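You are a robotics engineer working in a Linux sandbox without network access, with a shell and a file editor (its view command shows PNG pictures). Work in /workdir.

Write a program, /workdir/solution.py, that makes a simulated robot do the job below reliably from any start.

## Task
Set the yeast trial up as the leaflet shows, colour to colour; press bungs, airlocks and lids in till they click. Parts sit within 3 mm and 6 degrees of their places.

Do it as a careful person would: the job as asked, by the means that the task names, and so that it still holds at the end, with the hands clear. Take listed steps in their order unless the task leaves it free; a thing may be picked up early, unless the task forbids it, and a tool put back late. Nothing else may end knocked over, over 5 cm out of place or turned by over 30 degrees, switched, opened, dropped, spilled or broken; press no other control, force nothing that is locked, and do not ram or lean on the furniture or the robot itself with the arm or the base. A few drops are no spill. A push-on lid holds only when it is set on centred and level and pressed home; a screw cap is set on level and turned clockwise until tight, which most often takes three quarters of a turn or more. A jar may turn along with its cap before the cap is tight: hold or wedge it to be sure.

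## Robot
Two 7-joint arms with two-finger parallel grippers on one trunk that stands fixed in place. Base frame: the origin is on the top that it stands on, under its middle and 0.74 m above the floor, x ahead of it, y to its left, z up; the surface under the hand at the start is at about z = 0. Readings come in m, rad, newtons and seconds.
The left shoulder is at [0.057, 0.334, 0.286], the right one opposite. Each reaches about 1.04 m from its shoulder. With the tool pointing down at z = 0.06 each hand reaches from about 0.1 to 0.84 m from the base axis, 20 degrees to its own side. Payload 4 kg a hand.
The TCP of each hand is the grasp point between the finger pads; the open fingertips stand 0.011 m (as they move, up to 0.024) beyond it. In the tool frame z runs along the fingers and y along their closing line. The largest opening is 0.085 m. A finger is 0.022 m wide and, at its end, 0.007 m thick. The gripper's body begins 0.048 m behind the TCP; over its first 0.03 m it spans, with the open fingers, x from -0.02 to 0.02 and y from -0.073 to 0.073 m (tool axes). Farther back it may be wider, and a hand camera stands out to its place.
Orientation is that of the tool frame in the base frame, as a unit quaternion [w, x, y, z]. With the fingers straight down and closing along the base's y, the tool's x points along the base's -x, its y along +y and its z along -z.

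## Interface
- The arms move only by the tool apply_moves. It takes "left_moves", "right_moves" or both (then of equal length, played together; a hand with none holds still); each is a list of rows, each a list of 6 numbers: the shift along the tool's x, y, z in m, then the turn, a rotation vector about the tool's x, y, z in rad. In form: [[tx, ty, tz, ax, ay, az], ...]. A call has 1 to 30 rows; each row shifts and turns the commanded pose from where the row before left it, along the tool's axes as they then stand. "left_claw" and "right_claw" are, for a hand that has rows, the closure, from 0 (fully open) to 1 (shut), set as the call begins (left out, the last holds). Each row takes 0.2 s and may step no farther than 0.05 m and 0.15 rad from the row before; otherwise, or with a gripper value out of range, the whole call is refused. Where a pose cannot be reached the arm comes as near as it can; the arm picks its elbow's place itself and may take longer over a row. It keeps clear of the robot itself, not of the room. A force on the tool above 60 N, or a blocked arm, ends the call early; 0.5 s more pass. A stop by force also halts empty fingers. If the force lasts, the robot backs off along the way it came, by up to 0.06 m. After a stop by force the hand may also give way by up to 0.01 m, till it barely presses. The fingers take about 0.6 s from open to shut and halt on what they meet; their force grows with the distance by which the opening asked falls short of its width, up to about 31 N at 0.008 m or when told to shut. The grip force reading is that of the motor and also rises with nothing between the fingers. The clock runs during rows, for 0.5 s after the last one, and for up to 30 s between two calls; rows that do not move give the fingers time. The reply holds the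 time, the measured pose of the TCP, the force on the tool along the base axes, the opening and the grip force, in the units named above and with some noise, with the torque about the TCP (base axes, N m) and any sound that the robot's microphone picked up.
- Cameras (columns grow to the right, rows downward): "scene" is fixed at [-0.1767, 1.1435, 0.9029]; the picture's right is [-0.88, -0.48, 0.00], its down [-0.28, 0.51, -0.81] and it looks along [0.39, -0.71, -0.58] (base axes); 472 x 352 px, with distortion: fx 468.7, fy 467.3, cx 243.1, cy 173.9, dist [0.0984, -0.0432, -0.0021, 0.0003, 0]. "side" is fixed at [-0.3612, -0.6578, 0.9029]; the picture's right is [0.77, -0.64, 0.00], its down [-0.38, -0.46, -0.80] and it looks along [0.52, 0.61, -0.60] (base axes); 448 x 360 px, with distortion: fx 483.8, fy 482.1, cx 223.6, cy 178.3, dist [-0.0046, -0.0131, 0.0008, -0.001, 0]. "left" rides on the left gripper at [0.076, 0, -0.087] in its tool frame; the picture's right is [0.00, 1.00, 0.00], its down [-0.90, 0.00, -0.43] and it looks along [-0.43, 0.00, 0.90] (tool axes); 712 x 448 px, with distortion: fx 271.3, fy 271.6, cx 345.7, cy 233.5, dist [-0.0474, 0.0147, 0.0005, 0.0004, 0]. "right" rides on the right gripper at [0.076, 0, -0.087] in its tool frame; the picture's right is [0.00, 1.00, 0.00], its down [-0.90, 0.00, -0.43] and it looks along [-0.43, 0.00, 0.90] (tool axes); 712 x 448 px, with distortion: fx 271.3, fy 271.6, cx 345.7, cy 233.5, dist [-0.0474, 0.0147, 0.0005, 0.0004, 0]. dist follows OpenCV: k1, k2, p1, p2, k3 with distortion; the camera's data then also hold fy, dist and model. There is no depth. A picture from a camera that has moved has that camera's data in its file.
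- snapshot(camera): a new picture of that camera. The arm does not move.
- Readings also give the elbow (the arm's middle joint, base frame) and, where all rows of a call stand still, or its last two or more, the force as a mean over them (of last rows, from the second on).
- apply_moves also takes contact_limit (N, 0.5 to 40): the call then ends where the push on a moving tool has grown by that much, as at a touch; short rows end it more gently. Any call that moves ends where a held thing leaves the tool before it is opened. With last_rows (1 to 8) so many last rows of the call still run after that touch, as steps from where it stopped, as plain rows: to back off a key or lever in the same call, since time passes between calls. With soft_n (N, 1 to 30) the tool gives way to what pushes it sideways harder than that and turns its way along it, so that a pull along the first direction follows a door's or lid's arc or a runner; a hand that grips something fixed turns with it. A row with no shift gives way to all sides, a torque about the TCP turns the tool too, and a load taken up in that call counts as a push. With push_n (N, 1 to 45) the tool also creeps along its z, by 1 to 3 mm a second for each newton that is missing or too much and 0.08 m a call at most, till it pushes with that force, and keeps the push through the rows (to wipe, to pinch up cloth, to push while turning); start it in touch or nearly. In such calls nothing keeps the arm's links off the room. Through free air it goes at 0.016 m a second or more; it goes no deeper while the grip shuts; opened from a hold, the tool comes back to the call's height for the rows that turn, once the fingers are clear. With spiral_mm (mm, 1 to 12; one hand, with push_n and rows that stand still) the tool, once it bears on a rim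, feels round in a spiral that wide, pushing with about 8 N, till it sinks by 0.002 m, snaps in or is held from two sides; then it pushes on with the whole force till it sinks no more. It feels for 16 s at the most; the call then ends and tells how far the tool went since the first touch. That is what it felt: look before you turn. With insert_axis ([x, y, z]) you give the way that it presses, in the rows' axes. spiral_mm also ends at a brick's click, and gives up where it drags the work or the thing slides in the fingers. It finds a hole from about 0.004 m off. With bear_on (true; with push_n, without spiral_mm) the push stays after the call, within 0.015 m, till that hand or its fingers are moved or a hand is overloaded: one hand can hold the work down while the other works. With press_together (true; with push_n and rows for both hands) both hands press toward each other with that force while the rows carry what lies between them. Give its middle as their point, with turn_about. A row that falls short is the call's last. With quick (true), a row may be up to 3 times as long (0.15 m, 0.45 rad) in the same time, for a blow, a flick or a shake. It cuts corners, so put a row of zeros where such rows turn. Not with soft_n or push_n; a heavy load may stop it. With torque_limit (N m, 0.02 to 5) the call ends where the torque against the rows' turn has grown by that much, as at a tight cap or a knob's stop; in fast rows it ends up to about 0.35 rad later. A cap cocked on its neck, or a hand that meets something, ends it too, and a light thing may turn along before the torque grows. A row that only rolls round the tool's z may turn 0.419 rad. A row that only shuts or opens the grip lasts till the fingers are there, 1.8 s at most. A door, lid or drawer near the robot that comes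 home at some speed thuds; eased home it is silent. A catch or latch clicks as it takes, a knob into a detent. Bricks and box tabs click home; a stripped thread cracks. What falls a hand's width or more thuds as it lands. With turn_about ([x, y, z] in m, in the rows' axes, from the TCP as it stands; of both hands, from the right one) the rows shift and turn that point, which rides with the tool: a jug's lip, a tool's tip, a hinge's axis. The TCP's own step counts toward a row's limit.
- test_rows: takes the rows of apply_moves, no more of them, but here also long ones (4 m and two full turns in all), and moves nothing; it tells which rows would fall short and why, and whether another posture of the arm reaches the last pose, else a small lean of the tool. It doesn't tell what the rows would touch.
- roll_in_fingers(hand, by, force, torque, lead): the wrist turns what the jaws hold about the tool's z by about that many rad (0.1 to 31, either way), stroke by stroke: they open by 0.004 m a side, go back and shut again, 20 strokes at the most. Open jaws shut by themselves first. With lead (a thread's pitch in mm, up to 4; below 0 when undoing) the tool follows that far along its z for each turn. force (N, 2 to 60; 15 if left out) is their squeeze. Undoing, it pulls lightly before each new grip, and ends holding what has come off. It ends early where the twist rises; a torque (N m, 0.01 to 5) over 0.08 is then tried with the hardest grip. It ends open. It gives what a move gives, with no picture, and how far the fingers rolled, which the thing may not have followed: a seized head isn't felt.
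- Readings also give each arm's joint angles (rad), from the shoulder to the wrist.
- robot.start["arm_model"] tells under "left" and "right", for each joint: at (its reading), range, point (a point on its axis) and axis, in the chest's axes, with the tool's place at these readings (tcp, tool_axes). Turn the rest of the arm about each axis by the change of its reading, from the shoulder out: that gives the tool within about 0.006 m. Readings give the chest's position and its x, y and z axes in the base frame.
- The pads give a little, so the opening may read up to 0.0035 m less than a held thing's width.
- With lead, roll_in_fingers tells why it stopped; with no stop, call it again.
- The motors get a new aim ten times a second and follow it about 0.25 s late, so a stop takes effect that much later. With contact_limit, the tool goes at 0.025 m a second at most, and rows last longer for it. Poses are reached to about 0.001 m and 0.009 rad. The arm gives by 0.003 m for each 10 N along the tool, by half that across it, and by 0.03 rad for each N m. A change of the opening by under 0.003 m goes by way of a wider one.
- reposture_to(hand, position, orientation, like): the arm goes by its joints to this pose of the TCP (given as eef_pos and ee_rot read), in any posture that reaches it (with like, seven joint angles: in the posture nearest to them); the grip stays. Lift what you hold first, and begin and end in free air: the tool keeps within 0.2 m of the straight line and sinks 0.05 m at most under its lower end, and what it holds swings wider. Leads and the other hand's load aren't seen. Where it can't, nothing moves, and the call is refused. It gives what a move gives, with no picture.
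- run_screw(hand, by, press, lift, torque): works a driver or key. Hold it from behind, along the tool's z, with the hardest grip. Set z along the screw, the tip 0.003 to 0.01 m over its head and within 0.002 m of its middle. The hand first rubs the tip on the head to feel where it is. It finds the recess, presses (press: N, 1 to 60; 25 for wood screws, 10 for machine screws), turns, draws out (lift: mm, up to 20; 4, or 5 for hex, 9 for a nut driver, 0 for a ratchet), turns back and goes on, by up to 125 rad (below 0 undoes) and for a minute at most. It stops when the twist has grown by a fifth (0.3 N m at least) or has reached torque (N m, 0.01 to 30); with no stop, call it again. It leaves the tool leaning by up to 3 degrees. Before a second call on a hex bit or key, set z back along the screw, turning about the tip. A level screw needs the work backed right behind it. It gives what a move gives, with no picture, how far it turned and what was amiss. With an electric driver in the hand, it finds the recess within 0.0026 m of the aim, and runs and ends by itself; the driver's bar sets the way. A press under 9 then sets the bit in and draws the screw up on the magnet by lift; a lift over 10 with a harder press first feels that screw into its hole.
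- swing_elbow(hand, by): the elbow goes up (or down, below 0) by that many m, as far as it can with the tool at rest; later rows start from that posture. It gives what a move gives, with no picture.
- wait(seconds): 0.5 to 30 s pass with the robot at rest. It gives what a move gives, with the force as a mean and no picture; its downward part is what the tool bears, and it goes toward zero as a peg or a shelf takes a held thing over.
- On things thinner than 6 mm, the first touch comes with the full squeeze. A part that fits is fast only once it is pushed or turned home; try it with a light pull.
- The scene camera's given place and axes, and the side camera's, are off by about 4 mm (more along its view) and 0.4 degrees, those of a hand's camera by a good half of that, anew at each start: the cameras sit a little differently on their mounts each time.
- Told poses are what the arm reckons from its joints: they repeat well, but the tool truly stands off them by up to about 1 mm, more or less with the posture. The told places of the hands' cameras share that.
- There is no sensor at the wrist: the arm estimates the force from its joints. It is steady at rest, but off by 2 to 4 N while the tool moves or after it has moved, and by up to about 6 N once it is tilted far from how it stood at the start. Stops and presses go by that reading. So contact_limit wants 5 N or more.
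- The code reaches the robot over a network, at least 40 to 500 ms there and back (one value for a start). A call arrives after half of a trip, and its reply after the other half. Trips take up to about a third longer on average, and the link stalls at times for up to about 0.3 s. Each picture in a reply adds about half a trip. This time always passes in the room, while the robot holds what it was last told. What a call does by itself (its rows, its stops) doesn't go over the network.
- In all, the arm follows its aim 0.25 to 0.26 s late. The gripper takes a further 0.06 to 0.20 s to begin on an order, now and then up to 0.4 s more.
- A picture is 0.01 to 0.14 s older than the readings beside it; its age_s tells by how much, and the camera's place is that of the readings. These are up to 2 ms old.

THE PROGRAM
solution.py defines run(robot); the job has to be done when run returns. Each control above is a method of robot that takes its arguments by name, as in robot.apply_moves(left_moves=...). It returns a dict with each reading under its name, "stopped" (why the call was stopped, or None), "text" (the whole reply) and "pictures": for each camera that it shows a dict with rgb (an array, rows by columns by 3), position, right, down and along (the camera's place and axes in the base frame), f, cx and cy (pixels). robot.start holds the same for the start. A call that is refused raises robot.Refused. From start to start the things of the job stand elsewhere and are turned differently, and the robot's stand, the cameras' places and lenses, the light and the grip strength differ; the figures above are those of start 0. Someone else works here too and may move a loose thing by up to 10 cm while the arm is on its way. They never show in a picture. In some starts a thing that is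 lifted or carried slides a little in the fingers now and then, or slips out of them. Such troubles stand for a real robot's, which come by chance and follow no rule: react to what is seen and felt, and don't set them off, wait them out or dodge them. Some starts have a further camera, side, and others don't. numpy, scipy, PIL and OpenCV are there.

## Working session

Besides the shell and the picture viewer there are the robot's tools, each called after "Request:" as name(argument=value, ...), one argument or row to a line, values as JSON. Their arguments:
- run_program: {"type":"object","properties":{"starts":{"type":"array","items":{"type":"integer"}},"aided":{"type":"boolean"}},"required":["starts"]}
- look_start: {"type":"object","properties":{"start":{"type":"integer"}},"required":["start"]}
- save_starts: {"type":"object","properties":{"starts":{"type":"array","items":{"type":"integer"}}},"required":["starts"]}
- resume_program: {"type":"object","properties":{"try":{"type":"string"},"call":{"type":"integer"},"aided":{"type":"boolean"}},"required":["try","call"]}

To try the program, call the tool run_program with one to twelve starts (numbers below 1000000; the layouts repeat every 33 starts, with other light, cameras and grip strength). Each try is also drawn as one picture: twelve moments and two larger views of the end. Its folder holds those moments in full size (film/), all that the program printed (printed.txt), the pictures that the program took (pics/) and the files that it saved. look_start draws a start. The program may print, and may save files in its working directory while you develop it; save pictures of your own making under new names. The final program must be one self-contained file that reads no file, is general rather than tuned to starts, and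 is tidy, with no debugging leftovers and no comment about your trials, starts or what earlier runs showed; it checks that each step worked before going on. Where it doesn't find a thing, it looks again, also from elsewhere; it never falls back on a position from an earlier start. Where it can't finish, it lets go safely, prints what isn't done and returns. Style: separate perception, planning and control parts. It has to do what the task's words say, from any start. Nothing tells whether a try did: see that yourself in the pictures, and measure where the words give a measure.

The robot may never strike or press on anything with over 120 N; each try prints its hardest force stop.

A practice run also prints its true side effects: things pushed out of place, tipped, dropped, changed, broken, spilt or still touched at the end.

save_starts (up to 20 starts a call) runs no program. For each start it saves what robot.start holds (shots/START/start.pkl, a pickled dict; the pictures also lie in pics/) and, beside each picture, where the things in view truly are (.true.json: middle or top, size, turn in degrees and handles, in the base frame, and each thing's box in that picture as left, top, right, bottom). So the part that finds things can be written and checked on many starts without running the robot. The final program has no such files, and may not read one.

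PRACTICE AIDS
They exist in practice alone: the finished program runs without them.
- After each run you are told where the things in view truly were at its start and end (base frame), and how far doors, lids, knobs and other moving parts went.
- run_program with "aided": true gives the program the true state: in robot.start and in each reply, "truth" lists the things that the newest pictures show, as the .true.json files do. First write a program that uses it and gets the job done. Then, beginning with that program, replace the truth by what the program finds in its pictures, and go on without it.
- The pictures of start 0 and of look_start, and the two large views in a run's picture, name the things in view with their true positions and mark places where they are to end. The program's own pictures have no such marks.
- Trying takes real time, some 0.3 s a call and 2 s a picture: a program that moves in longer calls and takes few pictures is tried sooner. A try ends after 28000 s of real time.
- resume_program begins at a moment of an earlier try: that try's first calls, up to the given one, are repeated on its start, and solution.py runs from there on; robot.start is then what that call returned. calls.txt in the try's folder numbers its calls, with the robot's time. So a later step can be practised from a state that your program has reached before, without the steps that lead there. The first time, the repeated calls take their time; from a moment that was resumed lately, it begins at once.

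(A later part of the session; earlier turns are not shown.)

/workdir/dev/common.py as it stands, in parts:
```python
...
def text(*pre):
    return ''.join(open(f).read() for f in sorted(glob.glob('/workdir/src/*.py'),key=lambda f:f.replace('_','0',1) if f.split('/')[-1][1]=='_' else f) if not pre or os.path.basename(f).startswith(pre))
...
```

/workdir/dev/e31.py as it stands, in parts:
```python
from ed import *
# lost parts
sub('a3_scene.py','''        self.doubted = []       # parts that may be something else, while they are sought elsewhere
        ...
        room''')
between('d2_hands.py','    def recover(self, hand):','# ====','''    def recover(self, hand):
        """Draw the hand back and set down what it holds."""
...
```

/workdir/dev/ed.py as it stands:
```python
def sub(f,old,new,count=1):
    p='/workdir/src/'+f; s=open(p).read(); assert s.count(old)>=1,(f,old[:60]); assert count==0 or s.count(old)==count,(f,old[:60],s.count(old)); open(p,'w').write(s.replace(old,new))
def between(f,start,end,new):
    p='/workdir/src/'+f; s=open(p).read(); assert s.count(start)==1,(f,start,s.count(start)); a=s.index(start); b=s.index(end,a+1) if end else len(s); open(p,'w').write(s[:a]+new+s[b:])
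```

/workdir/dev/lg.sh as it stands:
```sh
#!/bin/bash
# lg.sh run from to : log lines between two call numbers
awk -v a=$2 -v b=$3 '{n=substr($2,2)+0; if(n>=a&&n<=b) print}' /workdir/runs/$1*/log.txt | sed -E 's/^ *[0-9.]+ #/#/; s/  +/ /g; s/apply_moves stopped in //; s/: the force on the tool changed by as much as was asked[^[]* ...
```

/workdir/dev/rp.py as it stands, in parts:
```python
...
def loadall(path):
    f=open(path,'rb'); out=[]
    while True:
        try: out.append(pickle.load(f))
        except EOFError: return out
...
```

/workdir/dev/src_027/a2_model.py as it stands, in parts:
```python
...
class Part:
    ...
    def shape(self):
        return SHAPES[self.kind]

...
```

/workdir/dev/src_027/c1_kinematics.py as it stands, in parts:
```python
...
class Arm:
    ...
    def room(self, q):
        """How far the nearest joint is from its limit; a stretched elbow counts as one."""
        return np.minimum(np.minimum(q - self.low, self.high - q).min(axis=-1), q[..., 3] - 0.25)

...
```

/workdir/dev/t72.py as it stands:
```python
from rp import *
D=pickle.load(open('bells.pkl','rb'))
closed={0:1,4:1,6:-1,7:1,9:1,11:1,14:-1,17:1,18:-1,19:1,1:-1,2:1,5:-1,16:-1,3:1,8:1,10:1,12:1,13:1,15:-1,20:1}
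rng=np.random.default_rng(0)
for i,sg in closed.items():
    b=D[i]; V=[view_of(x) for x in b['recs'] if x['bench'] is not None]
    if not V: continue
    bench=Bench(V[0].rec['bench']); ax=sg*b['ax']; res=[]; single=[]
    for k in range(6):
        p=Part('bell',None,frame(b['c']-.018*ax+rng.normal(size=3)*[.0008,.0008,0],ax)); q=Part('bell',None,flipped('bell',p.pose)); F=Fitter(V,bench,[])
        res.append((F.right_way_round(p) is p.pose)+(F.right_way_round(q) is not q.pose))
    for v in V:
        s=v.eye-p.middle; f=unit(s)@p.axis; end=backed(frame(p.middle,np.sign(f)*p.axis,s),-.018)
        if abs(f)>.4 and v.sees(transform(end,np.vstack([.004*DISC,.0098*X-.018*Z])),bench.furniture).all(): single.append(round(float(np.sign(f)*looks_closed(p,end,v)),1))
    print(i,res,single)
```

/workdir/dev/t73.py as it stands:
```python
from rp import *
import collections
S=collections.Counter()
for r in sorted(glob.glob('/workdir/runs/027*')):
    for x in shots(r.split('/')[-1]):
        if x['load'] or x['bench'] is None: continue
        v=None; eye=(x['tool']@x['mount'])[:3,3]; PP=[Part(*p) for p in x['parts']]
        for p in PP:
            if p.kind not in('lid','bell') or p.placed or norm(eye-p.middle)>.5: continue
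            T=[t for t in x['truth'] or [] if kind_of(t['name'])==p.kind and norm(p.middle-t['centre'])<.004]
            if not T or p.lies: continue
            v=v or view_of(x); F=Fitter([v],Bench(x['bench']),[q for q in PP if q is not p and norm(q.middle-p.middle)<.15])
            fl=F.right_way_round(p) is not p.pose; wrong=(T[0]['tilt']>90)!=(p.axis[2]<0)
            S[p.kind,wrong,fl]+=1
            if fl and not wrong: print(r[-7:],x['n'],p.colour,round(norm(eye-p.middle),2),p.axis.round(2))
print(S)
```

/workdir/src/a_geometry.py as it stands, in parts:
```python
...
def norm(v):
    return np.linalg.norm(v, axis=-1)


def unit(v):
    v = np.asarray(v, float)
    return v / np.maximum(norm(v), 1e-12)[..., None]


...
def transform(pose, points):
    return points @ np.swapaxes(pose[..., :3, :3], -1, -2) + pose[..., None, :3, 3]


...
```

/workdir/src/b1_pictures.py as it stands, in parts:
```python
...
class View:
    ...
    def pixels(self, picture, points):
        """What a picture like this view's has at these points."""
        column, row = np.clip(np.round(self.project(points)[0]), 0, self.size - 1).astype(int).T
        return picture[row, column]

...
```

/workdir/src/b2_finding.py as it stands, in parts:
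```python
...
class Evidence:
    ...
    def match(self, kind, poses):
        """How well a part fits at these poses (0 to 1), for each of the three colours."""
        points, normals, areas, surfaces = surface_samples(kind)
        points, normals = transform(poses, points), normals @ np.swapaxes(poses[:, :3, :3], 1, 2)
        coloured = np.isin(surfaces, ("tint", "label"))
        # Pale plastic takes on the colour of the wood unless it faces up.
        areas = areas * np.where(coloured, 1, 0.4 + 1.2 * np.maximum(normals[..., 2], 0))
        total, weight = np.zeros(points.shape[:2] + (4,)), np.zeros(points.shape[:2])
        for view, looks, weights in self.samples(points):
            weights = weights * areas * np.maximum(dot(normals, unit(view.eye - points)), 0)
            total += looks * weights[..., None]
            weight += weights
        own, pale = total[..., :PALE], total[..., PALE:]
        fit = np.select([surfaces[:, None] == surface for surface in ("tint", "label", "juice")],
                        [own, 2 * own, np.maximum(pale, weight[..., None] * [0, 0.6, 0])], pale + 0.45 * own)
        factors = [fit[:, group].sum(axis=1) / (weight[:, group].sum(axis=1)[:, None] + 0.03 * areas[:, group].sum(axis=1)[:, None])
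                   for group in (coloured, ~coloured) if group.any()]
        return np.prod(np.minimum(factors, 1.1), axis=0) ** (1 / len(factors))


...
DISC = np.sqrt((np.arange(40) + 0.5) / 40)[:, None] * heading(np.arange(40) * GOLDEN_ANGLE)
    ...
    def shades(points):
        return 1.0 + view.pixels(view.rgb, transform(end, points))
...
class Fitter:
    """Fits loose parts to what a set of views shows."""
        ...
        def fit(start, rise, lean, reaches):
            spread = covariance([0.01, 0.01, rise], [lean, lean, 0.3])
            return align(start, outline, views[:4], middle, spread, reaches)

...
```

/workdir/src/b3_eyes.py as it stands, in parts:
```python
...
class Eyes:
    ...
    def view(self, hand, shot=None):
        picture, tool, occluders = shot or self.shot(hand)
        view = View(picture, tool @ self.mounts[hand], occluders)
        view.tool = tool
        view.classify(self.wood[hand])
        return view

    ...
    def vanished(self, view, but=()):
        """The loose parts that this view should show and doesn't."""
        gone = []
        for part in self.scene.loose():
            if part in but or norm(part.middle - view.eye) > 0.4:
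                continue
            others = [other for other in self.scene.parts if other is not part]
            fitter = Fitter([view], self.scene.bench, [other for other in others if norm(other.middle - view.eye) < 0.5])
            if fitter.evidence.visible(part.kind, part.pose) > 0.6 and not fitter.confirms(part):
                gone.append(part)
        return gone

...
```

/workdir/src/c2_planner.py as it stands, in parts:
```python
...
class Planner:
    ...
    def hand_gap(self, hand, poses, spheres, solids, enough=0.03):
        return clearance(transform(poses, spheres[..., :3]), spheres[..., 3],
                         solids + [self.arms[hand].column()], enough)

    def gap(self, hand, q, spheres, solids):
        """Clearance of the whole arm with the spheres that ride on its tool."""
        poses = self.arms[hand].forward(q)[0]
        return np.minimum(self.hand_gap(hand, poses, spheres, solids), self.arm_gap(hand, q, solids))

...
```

```bash
cd /workdir/dev; export OPENBLAS_NUM_THREADS=1; python3 - <<'E'
s=open('e31.py').read(); a=s.index("between('d2_hands.py'"); s="from ed import *\n"+s[a:].replace("'# ====',","None,",1); open('e31b.py','w').write(s)
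E
python3 e31b.py; tail -c 200 ../src/d2_hands.py; head -5 ../src/e_job.py; cat t73.out; python3 mock.py 9 28 21 8
```

```text
oads:
            part, held = loads.pop(hand)
            part.pose = body.pose(hand) @ held
            self.scene.doubt([part])
            body.grip(hand, max(0.05, body.opening(hand) + 0.012))


# =============================================================================
# The job
# =============================================================================


tart103 99 red 0.39 [ 0.59 -0.01  0.81]
tart103 153 red 0.4 [ 0.59 -0.01  0.81]
tart103 225 red 0.36 [ 0.59 -0.01  0.81]
tart103 326 red 0.27 [ 0.59 -0.01  0.81]
tart103 352 red 0.43 [ 0.59 -0.01  0.81]
tart103 382 red 0.48 [ 0.59 -0.01  0.81]
tart103 412 red 0.4 [ 0.59 -0.01  0.81]
tart103 466 red 0.21 [-0. -0.  1.]
tart103 468 red 0.16 [-0. -0.  1.]
tart104 336 red 0.47 [-0.  0.  1.]
tart104 384 red 0.43 [-0.  0.  1.]
tart104 418 red 0.26 [-0.  0.  1.]
tart104 420 red 0.22 [-0.  0.  1.]
tart104 428 red 0.37 [-0.  0.  1.]
tart104 431 red 0.43 [-0.  0.  1.]
tart104 433 red 0.37 [-0.  0.  1.]
tart104 461 red 0.49 [-0.  0.  1.]
tart104 496 red 0.21 [-0.  0.  1.]
tart104 498 red 0.16 [-0.  0.  1.]
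tart106 85 red 0.48 [0. 0. 1.]
tart106 107 red 0.39 [0. 0. 1.]
tart106 126 red 0.3 [0. 0. 1.]
tart106 128 red 0.26 [0. 0. 1.]
tart106 320 red 0.29 [0. 0. 1.]
tart106 351 red 0.29 [0. 0. 1.]
tart106 454 red 0.21 [0. 0. 1.]
tart108 92 red 0.26 [-0. -0.  1.]
tart108 94 red 0.21 [-0. -0.  1.]
tart108 101 red 0.41 [-0. -0.  1.]
tart108 106 red 0.37 [-0. -0.  1.]
tart108 108 red 0.25 [-0. -0.  1.]
tart108 110 red 0.2 [-0. -0.  1.]
tart108 585 red 0.22 [-0. -0.  1.]
tart108 589 red 0.21 [-0. -0.  1.]
tart108 603 red 0.21 [-0. -0.  1.]
tart111 282 red 0.2 [-0.  0.  1.]
tart111 499 red 0.21 [-0.  0.  1.]
tart111 501 red 0.16 [0. 0. 1.]
tart113 92 red 0.36 [-0.  0.  1.]
tart113 117 red 0.4 [-0.  0.  1.]
tart113 168 red 0.42 [-0.  0.  1.]
tart113 262 red 0.39 [-0.  0.  1.]
tart113 297 red 0.22 [-0.  0.  1.]
tart113 299 red 0.17 [-0.  0.  1.]
tart113 390 red 0.41 [-0.  0.  1.]
tart113 417 red 0.46 [-0.  0.  1.]
tart113 477 red 0.21 [-0.  0.  1.]
tart113 479 red 0.16 [-0.  0.  1.]
tart119 54 red 0.4 [-0.  0.  1.]
tart119 80 red 0.48 [-0.  0.  1.]
tart119 106 red 0.35 [-0.  0.  1.]
tart119 132 red 0.48 [-0.  0.  1.]
tart119 225 red 0.29 [-0.  0.  1.]
tart119 320 red 0.23 [-0.  0.  1.]
tart119 322 red 0.17 [-0.  0.  1.]
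tart119 348 red 0.46 [-0.  0.  1.]
tart119 404 red 0.42 [-0.  0.  1.]
tart119 406 red 0.44 [-0.  0.  1.]
tart119 409 red 0.36 [-0.  0.  1.]
tart119 438 red 0.38 [-0.  0.  1.]
tart119 441 red 0.4 [-0.  0.  1.]
tart119 445 red 0.43 [-0.  0.  1.]
tart119 448 red 0.37 [-0.  0.  1.]
tart119 450 red 0.44 [-0.  0.  1.]
tart119 454 red 0.46 [-0.  0.  1.]
tart119 456 red 0.47 [-0.  0.  1.]
tart119 463 red 0.38 [-0.  0.  1.]
tart119 466 red 0.46 [-0.  0.  1.]
tart119 520 red 0.38 [-0.  0.  1.]
tart119 522 red 0.34 [-0.  0.  1.]
tart119 590 red 0.42 [-0.  0.  1.]
tart119 622 red 0.48 [-0.  0.  1.]
tart119 624 red 0.22 [-0.  0.  1.]
tart120 126 red 0.36 [ 0. -0.  1.]
tart120 153 red 0.43 [ 0. -0.  1.]
tart120 210 red 0.38 [ 0. -0.  1.]
tart120 330 red 0.47 [ 0. -0.  1.]
tart120 333 red 0.26 [ 0. -0.  1.]
tart120 335 red 0.22 [ 0. -0.  1.]
tart120 360 red 0.42 [ 0. -0.  1.]
tart120 384 red 0.5 [ 0. -0.  1.]
tart120 492 red 0.21 [ 0. -0.  1.]
tart120 494 red 0.16 [ 0. -0.  1.]
tart123 60 red 0.36 [ 0. -0.  1.]
tart123 63 red 0.43 [ 0. -0.  1.]
tart123 65 red 0.46 [ 0. -0.  1.]
tart123 89 red 0.41 [ 0. -0.  1.]
tart123 91 red 0.49 [ 0. -0.  1.]
tart123 97 red 0.45 [ 0. -0.  1.]
tart123 102 red 0.4 [ 0. -0.  1.]
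tart123 104 red 0.38 [ 0. -0.  1.]
tart123 104 yellow 0.47 [ 0. -0.  1.]
tart123 106 red 0.38 [ 0. -0.  1.]
tart123 119 red 0.45 [ 0. -0.  1.]
tart123 144 red 0.41 [ 0. -0.  1.]
tart123 146 red 0.49 [ 0. -0.  1.]
tart123 151 red 0.45 [ 0. -0.  1.]
tart123 156 red 0.4 [ 0. -0.  1.]
tart123 158 red 0.38 [ 0. -0.  1.]
tart123 158 yellow 0.47 [ 0. -0.  1.]
tart123 160 red 0.38 [ 0. -0.  1.]
tart123 173 red 0.45 [ 0. -0.  1.]
tart124 46 red 0.26 [ 0. -0.  1.]
tart124 48 red 0.22 [ 0. -0.  1.]
tart124 197 red 0.3 [ 0. -0.  1.]
tart124 226 red 0.25 [ 0. -0.  1.]
tart124 228 red 0.2 [ 0. -0.  1.]
tart124 295 red 0.39 [ 0. -0.  1.]
tart124 299 red 0.49 [ 0. -0.  1.]
tart124 307 red 0.31 [ 0. -0.  1.]
tart124 339 red 0.26 [ 0. -0.  1.]
tart124 460 red 0.21 [ 0. -0.  1.]
tart127 325 red 0.28 [-0.  0.  1.]
tart127 329 red 0.37 [-0.  0.  1.]
tart127 335 red 0.27 [-0.  0.  1.]
tart127 349 red 0.2 [-0.  0.  1.]
tart127 354 red 0.26 [-0.  0.  1.]
tart127 368 red 0.26 [-0.  0.  1.]
tart127 377 red 0.26 [-0.  0.  1.]
tart127 442 red 0.39 [-0.  0.  1.]
tart127 446 red 0.47 [-0.  0.  1.]
tart127 454 red 0.42 [-0.  0.  1.]
tart127 456 red 0.39 [-0.  0.  1.]
tart127 460 red 0.36 [-0.  0.  1.]
tart127 515 red 0.22 [-0.  0.  1.]
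tart127 606 red 0.21 [-0.  0.  1.]
tart127 608 red 0.16 [-0.  0.  1.]
tart130 123 red 0.34 [-0.  0.  1.]
tart130 154 red 0.39 [-0.  0.  1.]
tart130 240 red 0.36 [-0.  0.  1.]
tart130 300 red 0.4 [-0.  0.  1.]
tart130 305 red 0.32 [-0.  0.  1.]
tart130 339 red 0.28 [-0.  0.  1.]
tart130 366 red 0.32 [-0.  0.  1.]
tart130 383 red 0.36 [-0.  0.  1.]
tart130 386 red 0.4 [-0.  0.  1.]
tart130 388 red 0.37 [-0.  0.  1.]
tart130 392 red 0.29 [-0.  0.  1.]
tart130 395 red 0.25 [-0.  0.  1.]
tart130 397 red 0.24 [-0.  0.  1.]
tart130 399 red 0.25 [-0.  0.  1.]
tart130 401 red 0.29 [-0.  0.  1.]
tart130 405 red 0.23 [-0.  0.  1.]
tart130 407 red 0.19 [-0.  0.  1.]
tart130 424 red 0.24 [-0.  0.  1.]
tart130 426 red 0.18 [-0.  0.  1.]
tart130 445 red 0.42 [-0.  0.  1.]
tart130 448 red 0.45 [-0.  0.  1.]
tart130 471 red 0.38 [-0.  0.  1.]
tart130 474 red 0.27 [-0.  0.  1.]
tart130 505 red 0.42 [-0.  0.  1.]
tart130 507 red 0.21 [-0.  0.  1.]
tart130 509 red 0.16 [-0. -0.  1.]
Counter({('lid', np.False_, False): 1450, ('bell', np.False_, False): 889, ('lid', np.False_, True): 153, ('bell', np.True_, True): 1})
9 cpu61 t744 rep16 gap17 y-lid l down c0.9 phi-30 lean30; y-airlock l down c1.5 phi-46 lean33 SKEW70; r-lid r down c1.8 phi45 lean45 
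28 cpu61 t863 rep8 gap13 y-lid l down c0.3 phi15 lean15; --bell l down c3.0 phi-60 lean29; --bell l down c8.7 phi-110 lean21; --bell l down c2.1 phi45 lean45 
21 cpu53 t808 rep10 gap23 r-airlock r down c2.5 phi-90 lean14; --bell l down c2.5 phi45 lean44; y-lid r down c1.7 phi45 lean17; b-lid l down c1.9 phi15 lean7 
8 cpu51 t800 rep12 gap21 --bell r down c0.2 phi15 lean15; b-lid l down c0.7 phi30 lean30; r-airlock r down c2.7 phi110 lean20; y-lid r down c1.8 phi-15 lean14; r-lid r down c2.2 phi45 lean31 
```

```bash
cd /workdir/dev; export OPENBLAS_NUM_THREADS=1; cat > e32.py <<'E'
from ed import *
between('b2_finding.py','    def shades(points):','\n\nclass Fitter','''    def colours(points):
        return 1.0 + view.pixels(view.rgb, transform(end, points))

    def shade(points):
        return np.median(colours(points).mean(axis=1))
    middle = 0.0035 * DISC
    if part.kind == "lid":    # the open end has a dark groove
        return np.log(shade(0.0142 * unit(DISC)) / shade(middle) / 0.75)
    side = part.shape.radius * X - np.linspace(0.006, 0.03, 9)[:, None] * Z
    if not part.lies:    # the open end is darker than the side
        return np.log(shade(middle) / shade(side) / 0.8)
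    # Both ends of a lying bell are in shade, but the closed one is even and is tinted by the wood.
    tint = max(np.median(colours(middle) @ [1, 0, -1]), 1) / shade(side) / max(view.wood.sum(), 0.3)
    unevenness = min(np.log(colours(0.008 * DISC + [x, y, 0]).mean(axis=1) + 5).std()
                     for x in np.linspace(-0.002, 0.002, 5) for y in (-0.001, 0, 0.001))
    return np.log(tint / 0.24) - np.log(unevenness / 0.145 + 1e-3)
''')
E
python3 e32.py; (python3 t72.py | cut -c1-60) & python3 t73.py | tail -8; wait
```

```text
0 [2, 2, 2, 2, 2, 2] [1.2, 1.4, 1.4, 0.4]
4 [2, 2, 2, 2, 2, 2] [0.9, 1.6, 1.2, 0.4, 0.5, 0.6, 0.6]
6 [2, 2, 2, 2, 2, 2] [1.7, 1.9, 0.3]
7 [2, 2, 2, 2, 2, 2] [0.1]
9 [2, 2, 2, 2, 2, 2] [0.0, 2.1, 1.1]
11 [2, 2, 2, 2, 2, 2] [0.4, 0.8, 1.2, 0.2, 0.4, 0.3, 0.3, 0.
14 [2, 2, 2, 2, 2, 2] [0.7, 0.3, 0.6]
17 [2, 2, 2, 2, 2, 2] [2.1, 1.6, 1.9, 1.9, 2.1, 2.0, 1.8, 2.
18 [2, 2, 2, 2, 2, 2] [0.1, -0.3, 0.7, 0.8, 0.7, -0.0, 0.6, 
19 [2, 2, 2, 2, 2, 2] [0.2, 1.9, 1.8, 2.2]
1 [1, 1, 1, 1, 1, 1] []
2 [2, 2, 2, 2, 2, 2] [1.6, 2.0]
5 [1, 1, 1, 1, 1, 1] []
16 [2, 2, 2, 2, 2, 2] [1.7, 0.6, 1.7, 1.7]
3 [2, 2, 2, 2, 2, 2] [1.8]
8 [2, 2, 2, 2, 2, 2] [0.7, 1.8]
10 [2, 2, 2, 2, 2, 2] [0.6, 2.0]
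12 [2, 2, 2, 2, 2, 2] [0.7, 1.1]
13 [2, 2, 2, 2, 2, 2] [1.0, 1.4, 1.1]
15 [2, 2, 2, 2, 2, 2] [0.6, 1.5, 1.2]
20 [2, 2, 2, 2, 2, 2] [0.9, 0.8, 1.7, 0.6, 0.6, 0.7, 0.5]
Counter({('lid', np.False_, False): 1603, ('bell', np.False_, False): 889, ('bell', np.True_, True): 1})
```

```bash
cd /workdir; awk 'length>120{print FILENAME":"FNR": "$0}' src/*.py; for f in src/*.py; do printf "%s " $f; tail -c 4 $f | od -c | head -1; done; python3 -m pyflakes --version; python3 -m pycodestyle --version
```

```text
src/b2_finding.py:126:         factors = [fit[:, group].sum(axis=1) / (weight[:, group].sum(axis=1)[:, None] + 0.03 * areas[:, group].sum(axis=1)[:, None])
src/b3_eyes.py:63:             fitter = Fitter([view], self.scene.bench, [other for other in others if norm(other.middle - view.eye) < 0.5])
src/c2_planner.py:210:             if reached.all() and self.arms[hand].room(postures).min() > 0.1 and self.gap(hand, postures, spheres, solids).min() > 0.012:
src/c2_planner.py:462:             if self.hand_gap(hand, way, fingers, solids).min() > 0.006 and self.hand_gap(hand, tool, fingers, floor) > 0.002:
src/a2_model.py 0000000   2  \n  \n  \n
src/a3_scene.py 0000000   ]  \n  \n  \n
src/a_geometry.py 0000000   )  \n  \n  \n
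src/b1_pictures.py 0000000   t  \n  \n  \n
src/b2_finding.py 0000000   d  \n  \n  \n
src/b3_eyes.py 0000000   e  \n  \n  \n
src/c1_kinematics.py 0000000   ]  \n  \n  \n
src/c2_planner.py 0000000   )  \n  \n  \n
src/d2_hands.py 0000000   )  \n  \n  \n
src/d_control.py 0000000   e  \n  \n  \n
src/e_job.py 0000000   h   (   )  \n
python3.13: No module named pyflakes
python3.13: No module named pycodestyle
```

```bash
cd /workdir/dev; export OPENBLAS_NUM_THREADS=1; cat > t75.py <<'E'
# slip-outs: where and when
from rp import *
for d in sorted(glob.glob('/workdir/runs/0[23]*')):
    if not os.path.exists(d+'/calls.pkl'): continue
    C=loadall(d+'/calls.pkl'); g=None
    for i,(n,name,k,r) in enumerate(C):
        h='left' if 'left_moves' in k or k.get('hand')=='left' else 'right'
        if k.get(h+'_claw')==1 and r[h+'_gripper_width']>.004 and (g is None or n-g[0]>3): g=(n,r['time_s'],np.array(r[h+'_eef_pos']),r[h+'_gripper_width'])
        t=r['text']
        if 'left the' in t or 'thud' in t or 'slid' in t or 'slip' in t:
            print(d[-12:],n,name,'since grip',n-g[0],f"{r['time_s']-g[1]:.1f}s w{g[3]*1000:.0f}",'from',(g[2]*1000).round(),'at',(np.array(r[h+'_eef_pos'])*1000).round(),[l[:70] for l in t.splitlines() if 'left the' in l or 'thud' in l or 'sli' in l])
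E
python3 t75.py; grep -h " hand " ../runs/02[5-7]*/log.txt | awk '{print}' | python3 -c "
import sys,re,numpy as np
R=[]
for l in sys.stdin:
    m=re.search(r'hand (\S+) s(\S+) d \[(.*?)\] (\S+)deg',l)
    d=np.array(eval('['+m[3]+']')); R.append((m[1][2:],np.linalg.norm(d),abs(float(m[4]))))
for k in ('bottle','bung','airlock','bell','lid'):
    a=np.array([r[1:] for r in R if r[0]==k]); print(k,len(a),np.sort(a[:,0])[::-1][:12].round(1),np.sort(a[:,1])[::-1][:6])
"
```

```text
/025_start38 345 apply_moves since grip 34 45.2s w20 from [484.   8.  59.] at [406. 235. 265.] ['heard: thud']
/025_start40 115 apply_moves since grip 3 4.0s w26 from [549. 482.  32.] at [550. 482.  92.] ['stopped in row 1 (left hand): the held thing left the tool; the comman']
/025_start55 370 apply_moves since grip 12 15.0s w20 from [ 380. -311.   62.] at [405. 130. 258.] ['heard: thud']
/026_start71 113 apply_moves since grip 1 2.3s w26 from [552. 567.  32.] at [551. 568. 102.] ['stopped in row 5 (left hand): the held thing left the tool; the comman']
/026_start75 66 apply_moves since grip 9 12.0s w8 from [425. -39.  50.] at [ 196. -183.  120.] ['heard: thud']
/026_start90 57 apply_moves since grip 3 4.4s w55 from [610. 385.  39.] at [479. 375. 249.] ['stopped in row 8 (left hand): the held thing left the tool; the comman']
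027_start108 98 apply_moves since grip 1 2.3s w56 from [ 230. -348.   46.] at [ 230. -348.  117.] ['stopped in row 5 (right hand): the held thing left the tool; the comma']
027_start119 479 reposture_to since grip 4 15.7s w20 from [232.  24.  47.] at [261. 408. 220.] ['heard: thud', 'stopped (left hand): the held thing left the tool; the commanded pose ']
027_start130 206 apply_moves since grip 1 2.0s w26 from [324. 451.  55.] at [324. 452. 126.] ['stopped in row 5 (left hand): the held thing left the tool; the comman']
027_start130 378 apply_moves since grip 3 6.2s w19 from [158.  55.  28.] at [217. -34.  93.] ['stopped in row 20 (left hand): the held thing left the tool; the comma']Traceback (most recent call last):
  File "<string>", line 6, in <module>
    d=np.array(eval('['+m[3]+']')); R.append((m[1][2:],np.linalg.norm(d),abs(float(m[4]))))
                        ~^^^
TypeError: 'NoneType' object is not subscriptable
```

```bash
cd /workdir/dev; W=130 ./lg.sh 025_start38 336 352 | tail -12; echo; W=130 ./lg.sh 025_start55 364 378; echo;  W=130 ./lg.sh 026_start75 60 70; echo; W=130 ./lg.sh 026_start90 55 72; grep -h " hand [rby-]-" ../runs/02[5-7]*/log.txt | python3 -c "
import sys,re,numpy as np
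R=[]
for l in sys.stdin:
    m=re.search(r'hand (\S+) s(\S+) d \[(.*?)\] (\S+)deg',l)
    d=np.array(eval('['+m[3]+']')); R.append((m[1][2:],np.linalg.norm(d),abs(float(m[4]))))
for k in ('bottle','bung','airlock','bell','lid'):
    a=np.array([r[1:] for r in R if r[0]==k]); print(k,len(a),np.sort(a[:,0])[::-1][:12].round(1),np.sort(a[:,1])[::-1][:6])
"
```

```text
#337 hand --bell s0.70 d [1.3,-0,0.8] 1.1deg err[-3.6,-13.5,1.2] tilt1/40
#337 stack r-airlock 1 s0.14 top [401.5,216.9,237.1] err[1.7,-4.7,-0.9] tilt1/0
#339 hand --bell s0.68 d [-1.1,-0,2] -2.6deg err[-4.1,-14.9,-1.8] tilt2/41
#339 stack r-airlock 2 s0.08 top [401.5,216.9,237.1] err[1.7,-4.7,-0.9] tilt1/0
#342 steady [-0.1,0.3,-0.1]
#344 insert --bell True off [0.4,0.6,1.4] F [-1,2,7]
#345 heard: thud
#347 stack --bell 1 s0.39 top [406.4,221.9,222] err[5.4,90.9,-0] tilt0/0
#348 reposture left True
#350 stack r-bung 1 s0.75 top [399.3,220,169.4] err[-0.7,-1,-0.6] tilt0/0

#364 hand --bell s0.61 d [0.1,-0,0.1] 0.1deg err[-10.5,-18.5,10] tilt12/15
#364 stack r-airlock 2 s0.36 top [400.8,123,237.2] err[0.2,0.2,0.2] tilt1/0
#366 hand --bell s0.50 d [1.5,-0,0.7] 1.2deg err[-10.7,-18.1,4.8] tilt1/26
#366 stack r-airlock 3 s0.30 top [400.8,123.1,237.2] err[-0.2,0.3,0.2] tilt0/0
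#367 steady [-0.1,0.1,0.2]
#369 insert --bell True off [0.7,1.3,1.5] F [0,-1,2]
#370 heard: thud
#372 stack --bell 1 s0.08 top [400.8,123.1,222] err[3.8,95.1,0] tilt0/0
#372 == --bell right FIT blue c0.0 phi0 h50 lean0 w20 [476.9,-394.5,30] cpu46
#374 refit --bell True err[-0.1,0.1,-0] tilt0/0
#376 refit --bell True err[0,0,-0] tilt0/0

#61 hand y-airlock s0.66 d [0,0,0.1] 0.2deg err[0.4,0.2,-0.1] tilt90/90
#61 VANISHED ['r-airlockerr[-16.1,11.2,-0.2] tilt90/90']
#61 SETBACK a part has been moved ['r-airlock']
#63 hand y-airlock s0.66 d [-0,-0,-0.7] -0.5deg err[-0.7,0.2,0] tilt90/90
#63 VANISHED ['r-airlockerr[-16.1,11.2,-0.2] tilt90/90']
#65 hand y-airlock s0.67 d [0,0,0.1] 0.1deg err[-0.5,0.3,0.1] tilt90/89
#65 VANISHED ['r-airlockerr[-16.1,11.2,-0.2] tilt90/90']
#66 heard: thud

#56 hand r-bottle s0.74 d [-0.1,0.2,1.1] -0.3deg err[0.3,-0.8,0.3] tilt89/90
#57 STOPPED row 8 (left hand): the held thing left the tool; the commanded pose is now the [479,374.9,248.8] F [-1,-0,0] q [-0.2,0
#57 SETBACK the arm was stopped on its way []
#64 discover 3 ['r-bottle err[1.4,-0.9,0.4] tilt96/96 m1.02 s0.74'] MISSING []
#64 == r-bottle left DOWN c5.1 phi-90 h61 lean16 w57/57 [575.4,384.1,30.4] cpu28
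#65 reposture left True
#67 refit r-bottle True err[1.7,-0.5,-0.5] tilt95/96
#69 refit r-bottle True err[1.6,-0.1,-0] tilt95/96
#72 grip 56.2Traceback (most recent call last):
  File "<string>", line 6, in <module>
    d=np.array(eval('['+m[3]+']')); R.append((m[1][2:],np.linalg.norm(d),abs(float(m[4]))))
                        ~^^^
TypeError: 'NoneType' object is not subscriptable
```

```bash
cd /workdir/dev; cat > e33.py <<'E'
from ed import *
between('b2_finding.py','        factors = [fit[:, group]','        return np.prod','''        weight += 0.03 * areas
        factors = [fit[:, group].sum(axis=1) / weight[:, group].sum(axis=1, keepdims=True)
                   for group in (coloured, ~coloured) if group.any()]
''')
sub('b3_eyes.py','''            others = [other for other in self.scene.parts if other is not part]
            fitter = Fitter([view], self.scene.bench, [other for other in others if norm(other.middle - view.eye) < 0.5])
''','''            others = [other for other in self.scene.parts if other is not part and norm(other.middle - view.eye) < 0.5]
            fitter = Fitter([view], self.scene.bench, others)
''')
sub('c2_planner.py','''            if reached.all() and self.arms[hand].room(postures).min() > 0.1 and self.gap(hand, postures, spheres, solids).min() > 0.012:
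''','''            if (reached.all() and self.arms[hand].room(postures).min() > 0.1
                    and self.gap(hand, postures, spheres, solids).min() > 0.012):
''')
sub('c2_planner.py','''            if self.hand_gap(hand, way, fingers, solids).min() > 0.006 and self.hand_gap(hand, tool, fingers, floor) > 0.002:
''','''            if (self.hand_gap(hand, way, fingers, solids).min() > 0.006
                    and self.hand_gap(hand, tool, fingers, floor) > 0.002):
''')
E
python3 e33.py; cat > build.sh <<'E'
#!/bin/bash
cd /workdir/dev && python3 -c "
from common import text
t=text(); compile(t,'solution.py','exec'); open('/workdir/solution.py','w').write(t)" && wc -l /workdir/solution.py && awk 'length>120' /workdir/solution.py
E
chmod +x build.sh; ./build.sh; cat fin.py
```

```text
2443 /workdir/solution.py
# last known true state of the stacks: bottle offsets from the hole, bell offsets from the airlock (mm)
from rp import *
for d in sorted(glob.glob(f'/workdir/runs/{sys.argv[1]}*')):
    R=loadall(d+'/shots.pkl'); s=int(d.split('start')[1]); o=holder_xy(s); out=[]
    H=[t for x in R for t in x['truth'] or [] if 'holder' in t['name']]; b=R[-1]['bench']
    for i in range(3):
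        h=o+[0,(1-i)*.09]; last={}
        for x in R:
            for t in x['truth'] or []:
                k=kind_of(t['name'])
                if k and norm(h-t['centre'][:2])<.02 and t['centre'][2]<.245 and not (x['load'] and x['load'][0][0]==k): last[k]=np.array(t['centre'][:2])
        f=lambda v:str((v*1000).round().astype(int).tolist()).replace(' ','')
        out.append((f(last['bottle']-h) if 'bottle' in last else '')+(' b'+f(last['bell']-last['airlock']) if 'bell' in last else ''))
    print(s,H and [(t['centre'],t['yaw']) for t in (H[0],H[-1])],'est',((b[:2,3]-o)*1000).round(1),np.degrees(b[1,0]).round(1),' | '.join(out))
```

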